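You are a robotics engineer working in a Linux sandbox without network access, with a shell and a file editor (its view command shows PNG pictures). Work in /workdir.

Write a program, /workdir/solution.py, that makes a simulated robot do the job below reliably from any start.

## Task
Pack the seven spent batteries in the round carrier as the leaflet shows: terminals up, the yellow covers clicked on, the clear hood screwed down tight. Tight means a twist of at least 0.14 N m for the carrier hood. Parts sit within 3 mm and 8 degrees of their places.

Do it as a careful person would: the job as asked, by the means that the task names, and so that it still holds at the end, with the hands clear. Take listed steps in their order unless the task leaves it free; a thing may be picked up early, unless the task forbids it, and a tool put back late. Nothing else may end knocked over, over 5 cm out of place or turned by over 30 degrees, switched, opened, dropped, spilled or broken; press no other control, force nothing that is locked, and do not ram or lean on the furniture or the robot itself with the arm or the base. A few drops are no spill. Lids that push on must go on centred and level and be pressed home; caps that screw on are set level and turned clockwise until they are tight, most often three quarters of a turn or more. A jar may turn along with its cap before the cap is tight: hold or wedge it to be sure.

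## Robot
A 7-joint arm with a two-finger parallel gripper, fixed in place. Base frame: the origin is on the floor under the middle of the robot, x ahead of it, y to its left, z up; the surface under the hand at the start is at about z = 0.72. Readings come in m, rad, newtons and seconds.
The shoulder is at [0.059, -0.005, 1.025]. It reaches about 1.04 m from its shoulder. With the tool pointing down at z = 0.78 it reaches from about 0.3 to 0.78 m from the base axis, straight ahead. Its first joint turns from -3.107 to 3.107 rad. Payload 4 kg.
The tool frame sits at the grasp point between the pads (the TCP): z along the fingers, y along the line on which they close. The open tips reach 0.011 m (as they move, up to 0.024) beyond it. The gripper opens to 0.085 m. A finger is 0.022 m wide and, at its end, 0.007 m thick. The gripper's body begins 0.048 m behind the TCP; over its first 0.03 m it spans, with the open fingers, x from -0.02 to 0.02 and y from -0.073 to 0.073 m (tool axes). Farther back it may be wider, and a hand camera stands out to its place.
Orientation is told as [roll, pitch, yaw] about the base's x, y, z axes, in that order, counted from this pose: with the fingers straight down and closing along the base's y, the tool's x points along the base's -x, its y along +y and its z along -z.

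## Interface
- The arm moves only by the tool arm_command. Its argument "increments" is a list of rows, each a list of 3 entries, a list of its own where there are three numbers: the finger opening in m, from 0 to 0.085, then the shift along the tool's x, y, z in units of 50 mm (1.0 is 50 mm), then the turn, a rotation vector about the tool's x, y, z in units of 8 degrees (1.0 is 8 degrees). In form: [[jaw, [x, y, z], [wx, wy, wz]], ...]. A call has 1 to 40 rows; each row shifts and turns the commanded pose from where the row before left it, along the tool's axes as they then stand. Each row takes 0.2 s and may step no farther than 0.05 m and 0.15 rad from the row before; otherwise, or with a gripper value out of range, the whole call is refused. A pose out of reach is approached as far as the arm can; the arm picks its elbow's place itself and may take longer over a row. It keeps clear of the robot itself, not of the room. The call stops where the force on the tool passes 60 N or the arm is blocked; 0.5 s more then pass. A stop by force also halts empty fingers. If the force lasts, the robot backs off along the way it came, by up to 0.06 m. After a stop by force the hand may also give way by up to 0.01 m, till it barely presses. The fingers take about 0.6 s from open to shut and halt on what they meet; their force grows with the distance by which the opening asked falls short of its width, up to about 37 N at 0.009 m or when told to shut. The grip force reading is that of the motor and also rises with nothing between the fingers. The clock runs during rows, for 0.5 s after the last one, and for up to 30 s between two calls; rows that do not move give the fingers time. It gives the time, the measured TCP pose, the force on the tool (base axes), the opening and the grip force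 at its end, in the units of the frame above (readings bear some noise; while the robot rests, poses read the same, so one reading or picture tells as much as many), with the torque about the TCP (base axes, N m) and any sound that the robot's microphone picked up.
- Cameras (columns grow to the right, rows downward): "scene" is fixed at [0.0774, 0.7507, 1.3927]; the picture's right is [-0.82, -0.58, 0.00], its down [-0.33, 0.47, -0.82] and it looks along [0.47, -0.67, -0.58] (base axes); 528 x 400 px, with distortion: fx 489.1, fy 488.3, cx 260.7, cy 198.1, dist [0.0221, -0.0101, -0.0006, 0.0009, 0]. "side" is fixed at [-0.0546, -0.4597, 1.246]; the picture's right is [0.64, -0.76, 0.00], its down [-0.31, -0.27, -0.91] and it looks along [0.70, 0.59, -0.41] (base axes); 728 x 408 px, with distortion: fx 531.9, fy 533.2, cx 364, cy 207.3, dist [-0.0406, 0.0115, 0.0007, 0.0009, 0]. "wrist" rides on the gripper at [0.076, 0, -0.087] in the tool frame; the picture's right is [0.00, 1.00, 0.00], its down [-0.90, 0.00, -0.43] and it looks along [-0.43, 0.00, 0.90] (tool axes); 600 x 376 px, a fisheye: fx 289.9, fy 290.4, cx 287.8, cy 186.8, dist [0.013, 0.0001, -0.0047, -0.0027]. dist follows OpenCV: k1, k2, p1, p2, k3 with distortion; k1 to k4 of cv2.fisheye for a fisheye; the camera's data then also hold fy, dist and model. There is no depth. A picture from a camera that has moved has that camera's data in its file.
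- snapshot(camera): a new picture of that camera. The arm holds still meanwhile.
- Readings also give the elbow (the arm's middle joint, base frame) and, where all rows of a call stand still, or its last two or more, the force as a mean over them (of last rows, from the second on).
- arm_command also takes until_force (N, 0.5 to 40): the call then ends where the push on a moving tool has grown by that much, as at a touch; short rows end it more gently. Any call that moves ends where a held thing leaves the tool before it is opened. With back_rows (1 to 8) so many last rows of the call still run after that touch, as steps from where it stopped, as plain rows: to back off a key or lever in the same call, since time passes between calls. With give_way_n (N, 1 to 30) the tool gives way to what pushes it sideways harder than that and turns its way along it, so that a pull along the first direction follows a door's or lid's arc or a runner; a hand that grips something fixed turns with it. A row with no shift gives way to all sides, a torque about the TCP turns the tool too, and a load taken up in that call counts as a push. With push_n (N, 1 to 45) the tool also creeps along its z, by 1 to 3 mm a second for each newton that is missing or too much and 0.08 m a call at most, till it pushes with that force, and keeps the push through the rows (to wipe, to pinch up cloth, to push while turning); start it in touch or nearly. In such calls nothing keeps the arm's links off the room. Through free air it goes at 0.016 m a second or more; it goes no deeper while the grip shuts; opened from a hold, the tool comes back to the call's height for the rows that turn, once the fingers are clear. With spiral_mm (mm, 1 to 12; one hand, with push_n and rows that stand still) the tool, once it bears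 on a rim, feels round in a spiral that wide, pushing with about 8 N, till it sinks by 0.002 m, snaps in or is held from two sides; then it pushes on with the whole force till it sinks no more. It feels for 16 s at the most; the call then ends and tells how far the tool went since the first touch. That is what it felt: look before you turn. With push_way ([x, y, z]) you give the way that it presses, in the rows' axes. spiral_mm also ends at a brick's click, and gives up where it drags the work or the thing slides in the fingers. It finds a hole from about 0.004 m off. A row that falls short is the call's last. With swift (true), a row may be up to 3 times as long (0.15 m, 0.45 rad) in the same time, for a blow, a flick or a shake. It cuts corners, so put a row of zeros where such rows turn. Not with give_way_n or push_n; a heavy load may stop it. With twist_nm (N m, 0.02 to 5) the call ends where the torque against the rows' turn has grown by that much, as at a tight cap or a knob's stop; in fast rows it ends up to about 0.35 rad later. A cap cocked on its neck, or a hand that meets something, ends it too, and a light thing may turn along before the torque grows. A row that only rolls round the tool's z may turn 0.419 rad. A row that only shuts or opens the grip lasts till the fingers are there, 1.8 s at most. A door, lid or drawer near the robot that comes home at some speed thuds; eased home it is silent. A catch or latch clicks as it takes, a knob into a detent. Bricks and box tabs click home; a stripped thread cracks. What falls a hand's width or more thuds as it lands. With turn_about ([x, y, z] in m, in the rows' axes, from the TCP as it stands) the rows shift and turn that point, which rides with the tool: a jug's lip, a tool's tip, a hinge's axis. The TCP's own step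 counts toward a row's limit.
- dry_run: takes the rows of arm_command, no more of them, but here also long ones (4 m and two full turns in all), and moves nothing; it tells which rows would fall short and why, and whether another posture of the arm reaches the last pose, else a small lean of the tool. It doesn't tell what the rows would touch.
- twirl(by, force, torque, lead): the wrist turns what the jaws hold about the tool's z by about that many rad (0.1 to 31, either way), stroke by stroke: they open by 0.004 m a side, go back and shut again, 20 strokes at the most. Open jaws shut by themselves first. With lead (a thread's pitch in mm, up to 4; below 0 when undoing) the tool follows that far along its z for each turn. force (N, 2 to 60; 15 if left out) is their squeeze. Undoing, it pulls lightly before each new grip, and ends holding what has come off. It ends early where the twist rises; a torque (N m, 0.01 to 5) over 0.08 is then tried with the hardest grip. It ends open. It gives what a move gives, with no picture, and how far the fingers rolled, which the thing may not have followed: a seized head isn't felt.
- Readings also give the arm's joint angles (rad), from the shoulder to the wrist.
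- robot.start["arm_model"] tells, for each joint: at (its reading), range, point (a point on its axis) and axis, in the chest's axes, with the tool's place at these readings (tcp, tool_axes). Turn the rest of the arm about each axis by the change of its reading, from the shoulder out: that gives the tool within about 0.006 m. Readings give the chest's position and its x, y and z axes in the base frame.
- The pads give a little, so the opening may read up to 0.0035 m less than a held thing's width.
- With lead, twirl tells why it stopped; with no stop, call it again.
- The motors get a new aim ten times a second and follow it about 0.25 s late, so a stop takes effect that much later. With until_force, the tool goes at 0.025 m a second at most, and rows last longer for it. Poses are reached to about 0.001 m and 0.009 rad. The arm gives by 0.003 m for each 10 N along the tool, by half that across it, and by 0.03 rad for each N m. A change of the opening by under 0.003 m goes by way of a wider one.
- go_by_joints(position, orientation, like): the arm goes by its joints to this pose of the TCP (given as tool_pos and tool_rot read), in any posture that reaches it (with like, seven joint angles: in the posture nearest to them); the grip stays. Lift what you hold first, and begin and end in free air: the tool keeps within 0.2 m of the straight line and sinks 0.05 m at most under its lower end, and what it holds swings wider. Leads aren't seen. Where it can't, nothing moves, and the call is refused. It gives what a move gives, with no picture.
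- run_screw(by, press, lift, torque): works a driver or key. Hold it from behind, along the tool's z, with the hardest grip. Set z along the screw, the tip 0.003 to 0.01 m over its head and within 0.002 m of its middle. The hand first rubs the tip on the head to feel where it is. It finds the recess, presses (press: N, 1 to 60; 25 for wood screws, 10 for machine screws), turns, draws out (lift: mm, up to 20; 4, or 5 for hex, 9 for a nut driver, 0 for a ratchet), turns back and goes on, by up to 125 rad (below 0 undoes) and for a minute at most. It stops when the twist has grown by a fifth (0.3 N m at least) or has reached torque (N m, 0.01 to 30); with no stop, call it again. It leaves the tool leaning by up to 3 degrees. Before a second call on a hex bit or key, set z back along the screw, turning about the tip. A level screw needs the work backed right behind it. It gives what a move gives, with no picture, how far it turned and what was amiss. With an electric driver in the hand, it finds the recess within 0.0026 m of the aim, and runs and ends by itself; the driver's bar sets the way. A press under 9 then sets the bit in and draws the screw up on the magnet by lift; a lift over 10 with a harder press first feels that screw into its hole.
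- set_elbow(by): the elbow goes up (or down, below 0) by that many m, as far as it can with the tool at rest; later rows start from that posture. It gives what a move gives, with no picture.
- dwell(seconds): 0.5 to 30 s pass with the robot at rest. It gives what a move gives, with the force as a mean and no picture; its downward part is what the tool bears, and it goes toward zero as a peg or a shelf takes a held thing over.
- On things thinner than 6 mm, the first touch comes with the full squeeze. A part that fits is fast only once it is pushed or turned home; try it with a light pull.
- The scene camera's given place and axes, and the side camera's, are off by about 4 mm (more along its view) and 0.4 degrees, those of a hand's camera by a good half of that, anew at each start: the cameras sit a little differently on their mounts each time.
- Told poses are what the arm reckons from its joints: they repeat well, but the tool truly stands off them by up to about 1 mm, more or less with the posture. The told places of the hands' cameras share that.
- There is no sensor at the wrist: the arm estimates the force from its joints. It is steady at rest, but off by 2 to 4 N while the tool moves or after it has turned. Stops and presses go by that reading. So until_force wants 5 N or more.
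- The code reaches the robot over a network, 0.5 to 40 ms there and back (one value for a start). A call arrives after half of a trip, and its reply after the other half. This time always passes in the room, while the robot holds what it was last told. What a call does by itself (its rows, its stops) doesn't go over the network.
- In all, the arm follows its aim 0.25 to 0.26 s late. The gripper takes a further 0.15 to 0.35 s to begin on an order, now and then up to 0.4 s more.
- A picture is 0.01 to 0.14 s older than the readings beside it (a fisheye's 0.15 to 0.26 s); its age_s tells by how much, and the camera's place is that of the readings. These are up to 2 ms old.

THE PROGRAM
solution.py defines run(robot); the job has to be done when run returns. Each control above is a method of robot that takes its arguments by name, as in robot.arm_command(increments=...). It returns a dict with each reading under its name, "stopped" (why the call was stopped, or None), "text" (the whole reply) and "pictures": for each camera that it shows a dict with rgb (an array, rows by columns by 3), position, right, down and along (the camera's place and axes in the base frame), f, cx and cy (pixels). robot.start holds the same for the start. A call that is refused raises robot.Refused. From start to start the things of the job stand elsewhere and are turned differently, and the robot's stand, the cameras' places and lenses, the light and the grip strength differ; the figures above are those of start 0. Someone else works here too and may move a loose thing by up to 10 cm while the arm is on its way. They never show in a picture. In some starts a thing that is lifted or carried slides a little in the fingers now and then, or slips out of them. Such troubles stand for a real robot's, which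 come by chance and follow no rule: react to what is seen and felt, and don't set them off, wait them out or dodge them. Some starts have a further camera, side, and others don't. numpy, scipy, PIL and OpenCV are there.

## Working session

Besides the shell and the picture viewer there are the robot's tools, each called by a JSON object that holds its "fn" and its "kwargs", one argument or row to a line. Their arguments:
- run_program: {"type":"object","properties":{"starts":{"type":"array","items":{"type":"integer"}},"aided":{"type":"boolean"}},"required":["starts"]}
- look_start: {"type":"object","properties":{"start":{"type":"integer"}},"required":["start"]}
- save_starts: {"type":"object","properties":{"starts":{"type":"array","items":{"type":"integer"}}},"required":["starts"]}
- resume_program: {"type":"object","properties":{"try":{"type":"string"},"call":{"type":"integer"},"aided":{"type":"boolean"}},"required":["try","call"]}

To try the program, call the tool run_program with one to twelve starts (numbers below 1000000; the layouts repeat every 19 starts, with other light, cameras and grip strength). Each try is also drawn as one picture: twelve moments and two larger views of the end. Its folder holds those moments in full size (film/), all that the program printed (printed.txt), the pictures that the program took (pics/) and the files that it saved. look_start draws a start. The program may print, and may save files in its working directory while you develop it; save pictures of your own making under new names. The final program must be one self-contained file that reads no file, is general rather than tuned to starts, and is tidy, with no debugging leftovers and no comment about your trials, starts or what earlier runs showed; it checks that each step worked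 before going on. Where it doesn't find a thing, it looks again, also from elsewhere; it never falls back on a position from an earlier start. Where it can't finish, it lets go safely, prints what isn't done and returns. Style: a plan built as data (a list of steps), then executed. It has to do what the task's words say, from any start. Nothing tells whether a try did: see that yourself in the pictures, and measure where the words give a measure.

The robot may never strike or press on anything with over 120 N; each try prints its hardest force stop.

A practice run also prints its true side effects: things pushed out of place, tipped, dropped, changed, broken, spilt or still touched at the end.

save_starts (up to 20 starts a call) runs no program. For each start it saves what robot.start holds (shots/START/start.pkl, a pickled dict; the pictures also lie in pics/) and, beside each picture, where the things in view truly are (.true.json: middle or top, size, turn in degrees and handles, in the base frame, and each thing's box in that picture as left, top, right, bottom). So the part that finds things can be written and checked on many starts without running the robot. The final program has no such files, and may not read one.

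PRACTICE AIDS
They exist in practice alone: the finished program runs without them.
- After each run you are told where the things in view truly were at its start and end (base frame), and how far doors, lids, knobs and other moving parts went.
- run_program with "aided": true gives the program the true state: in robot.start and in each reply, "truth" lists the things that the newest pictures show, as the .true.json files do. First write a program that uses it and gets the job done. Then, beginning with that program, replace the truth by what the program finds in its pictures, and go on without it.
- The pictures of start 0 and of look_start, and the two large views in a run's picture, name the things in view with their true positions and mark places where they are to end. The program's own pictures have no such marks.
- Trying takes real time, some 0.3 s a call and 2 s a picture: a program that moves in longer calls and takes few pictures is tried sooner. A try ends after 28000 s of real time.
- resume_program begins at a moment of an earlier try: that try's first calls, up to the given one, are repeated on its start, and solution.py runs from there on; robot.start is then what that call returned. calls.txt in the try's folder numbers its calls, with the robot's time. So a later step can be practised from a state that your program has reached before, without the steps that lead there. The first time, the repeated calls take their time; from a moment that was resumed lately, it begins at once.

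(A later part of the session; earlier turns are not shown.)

View /workdir/v/a.png

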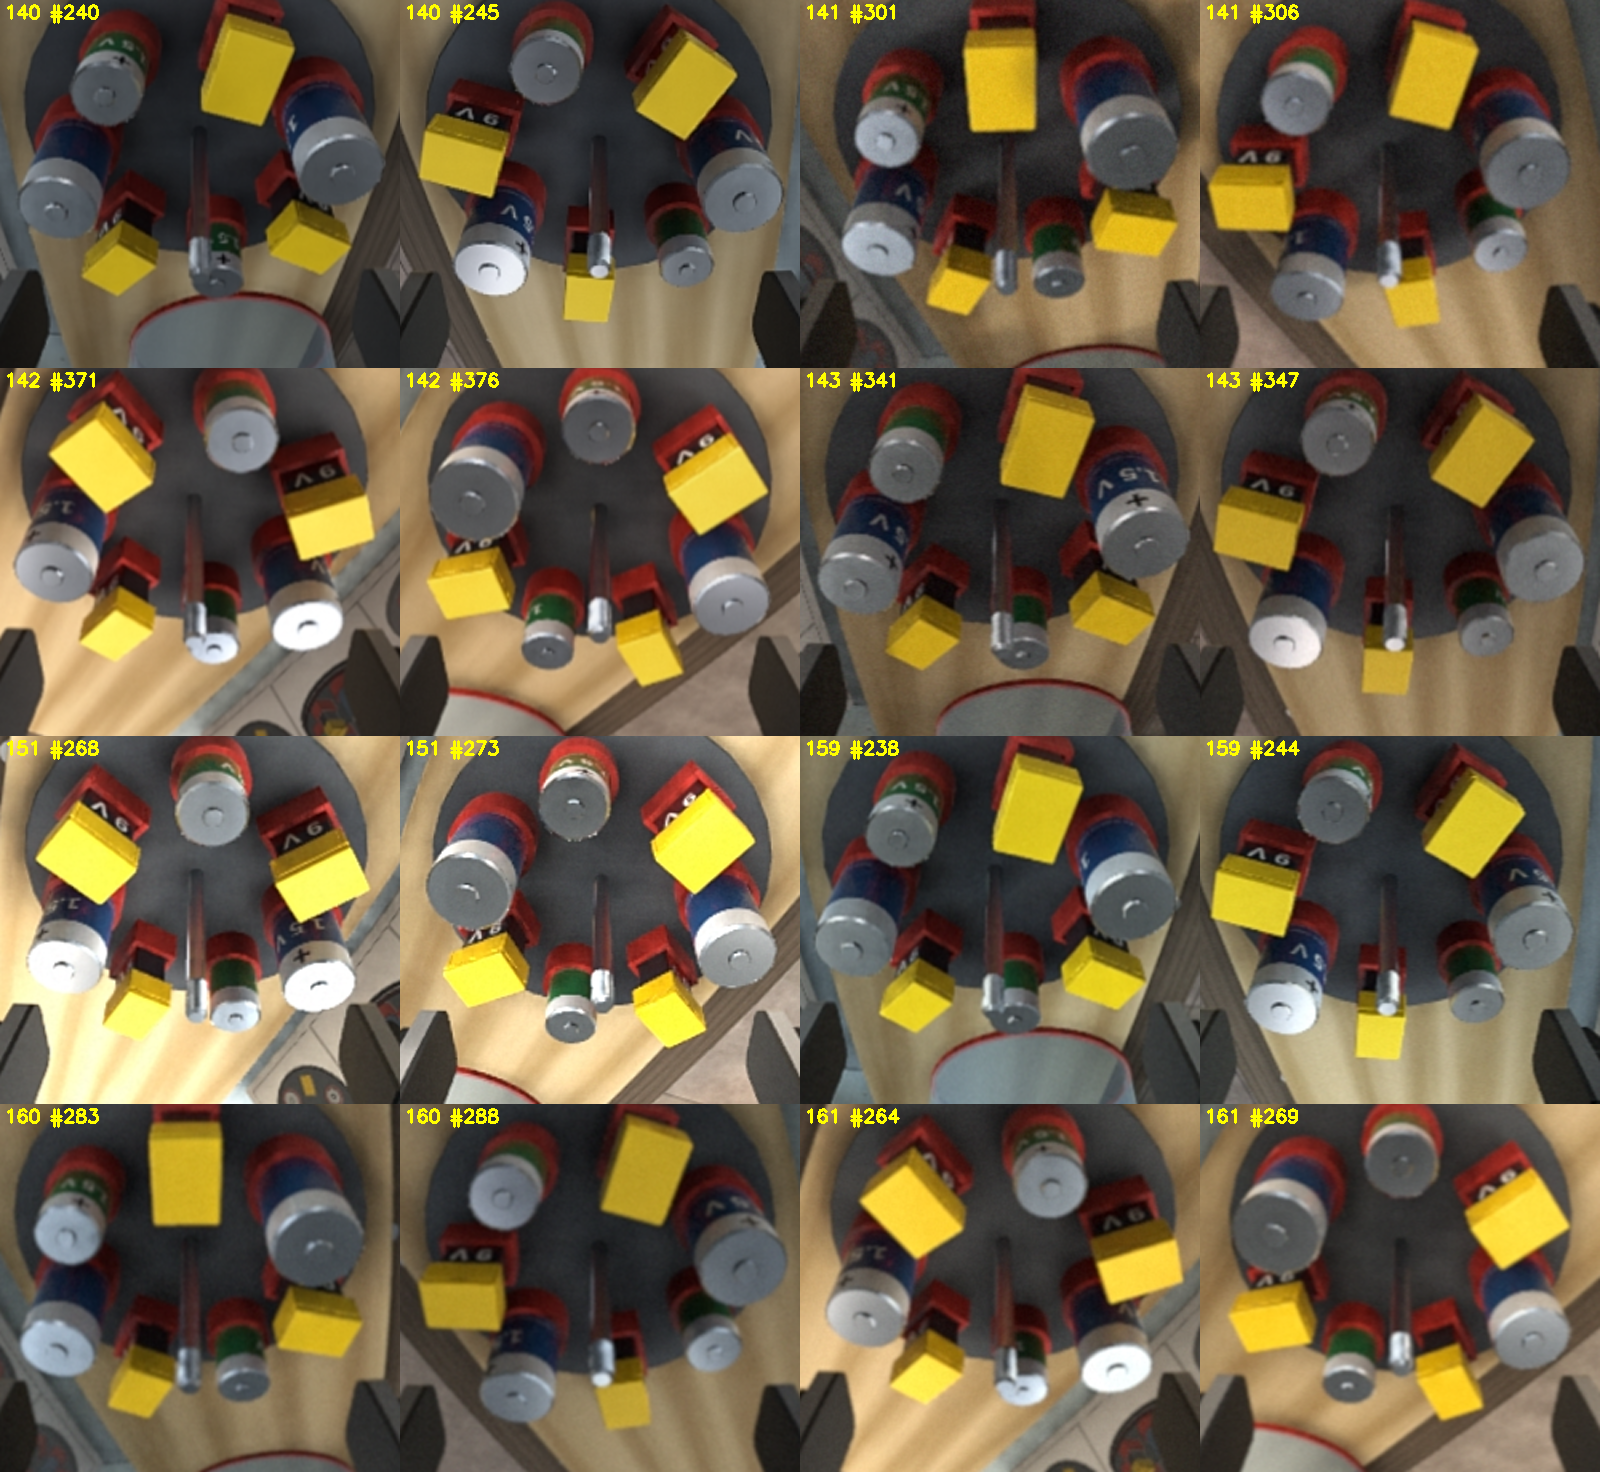

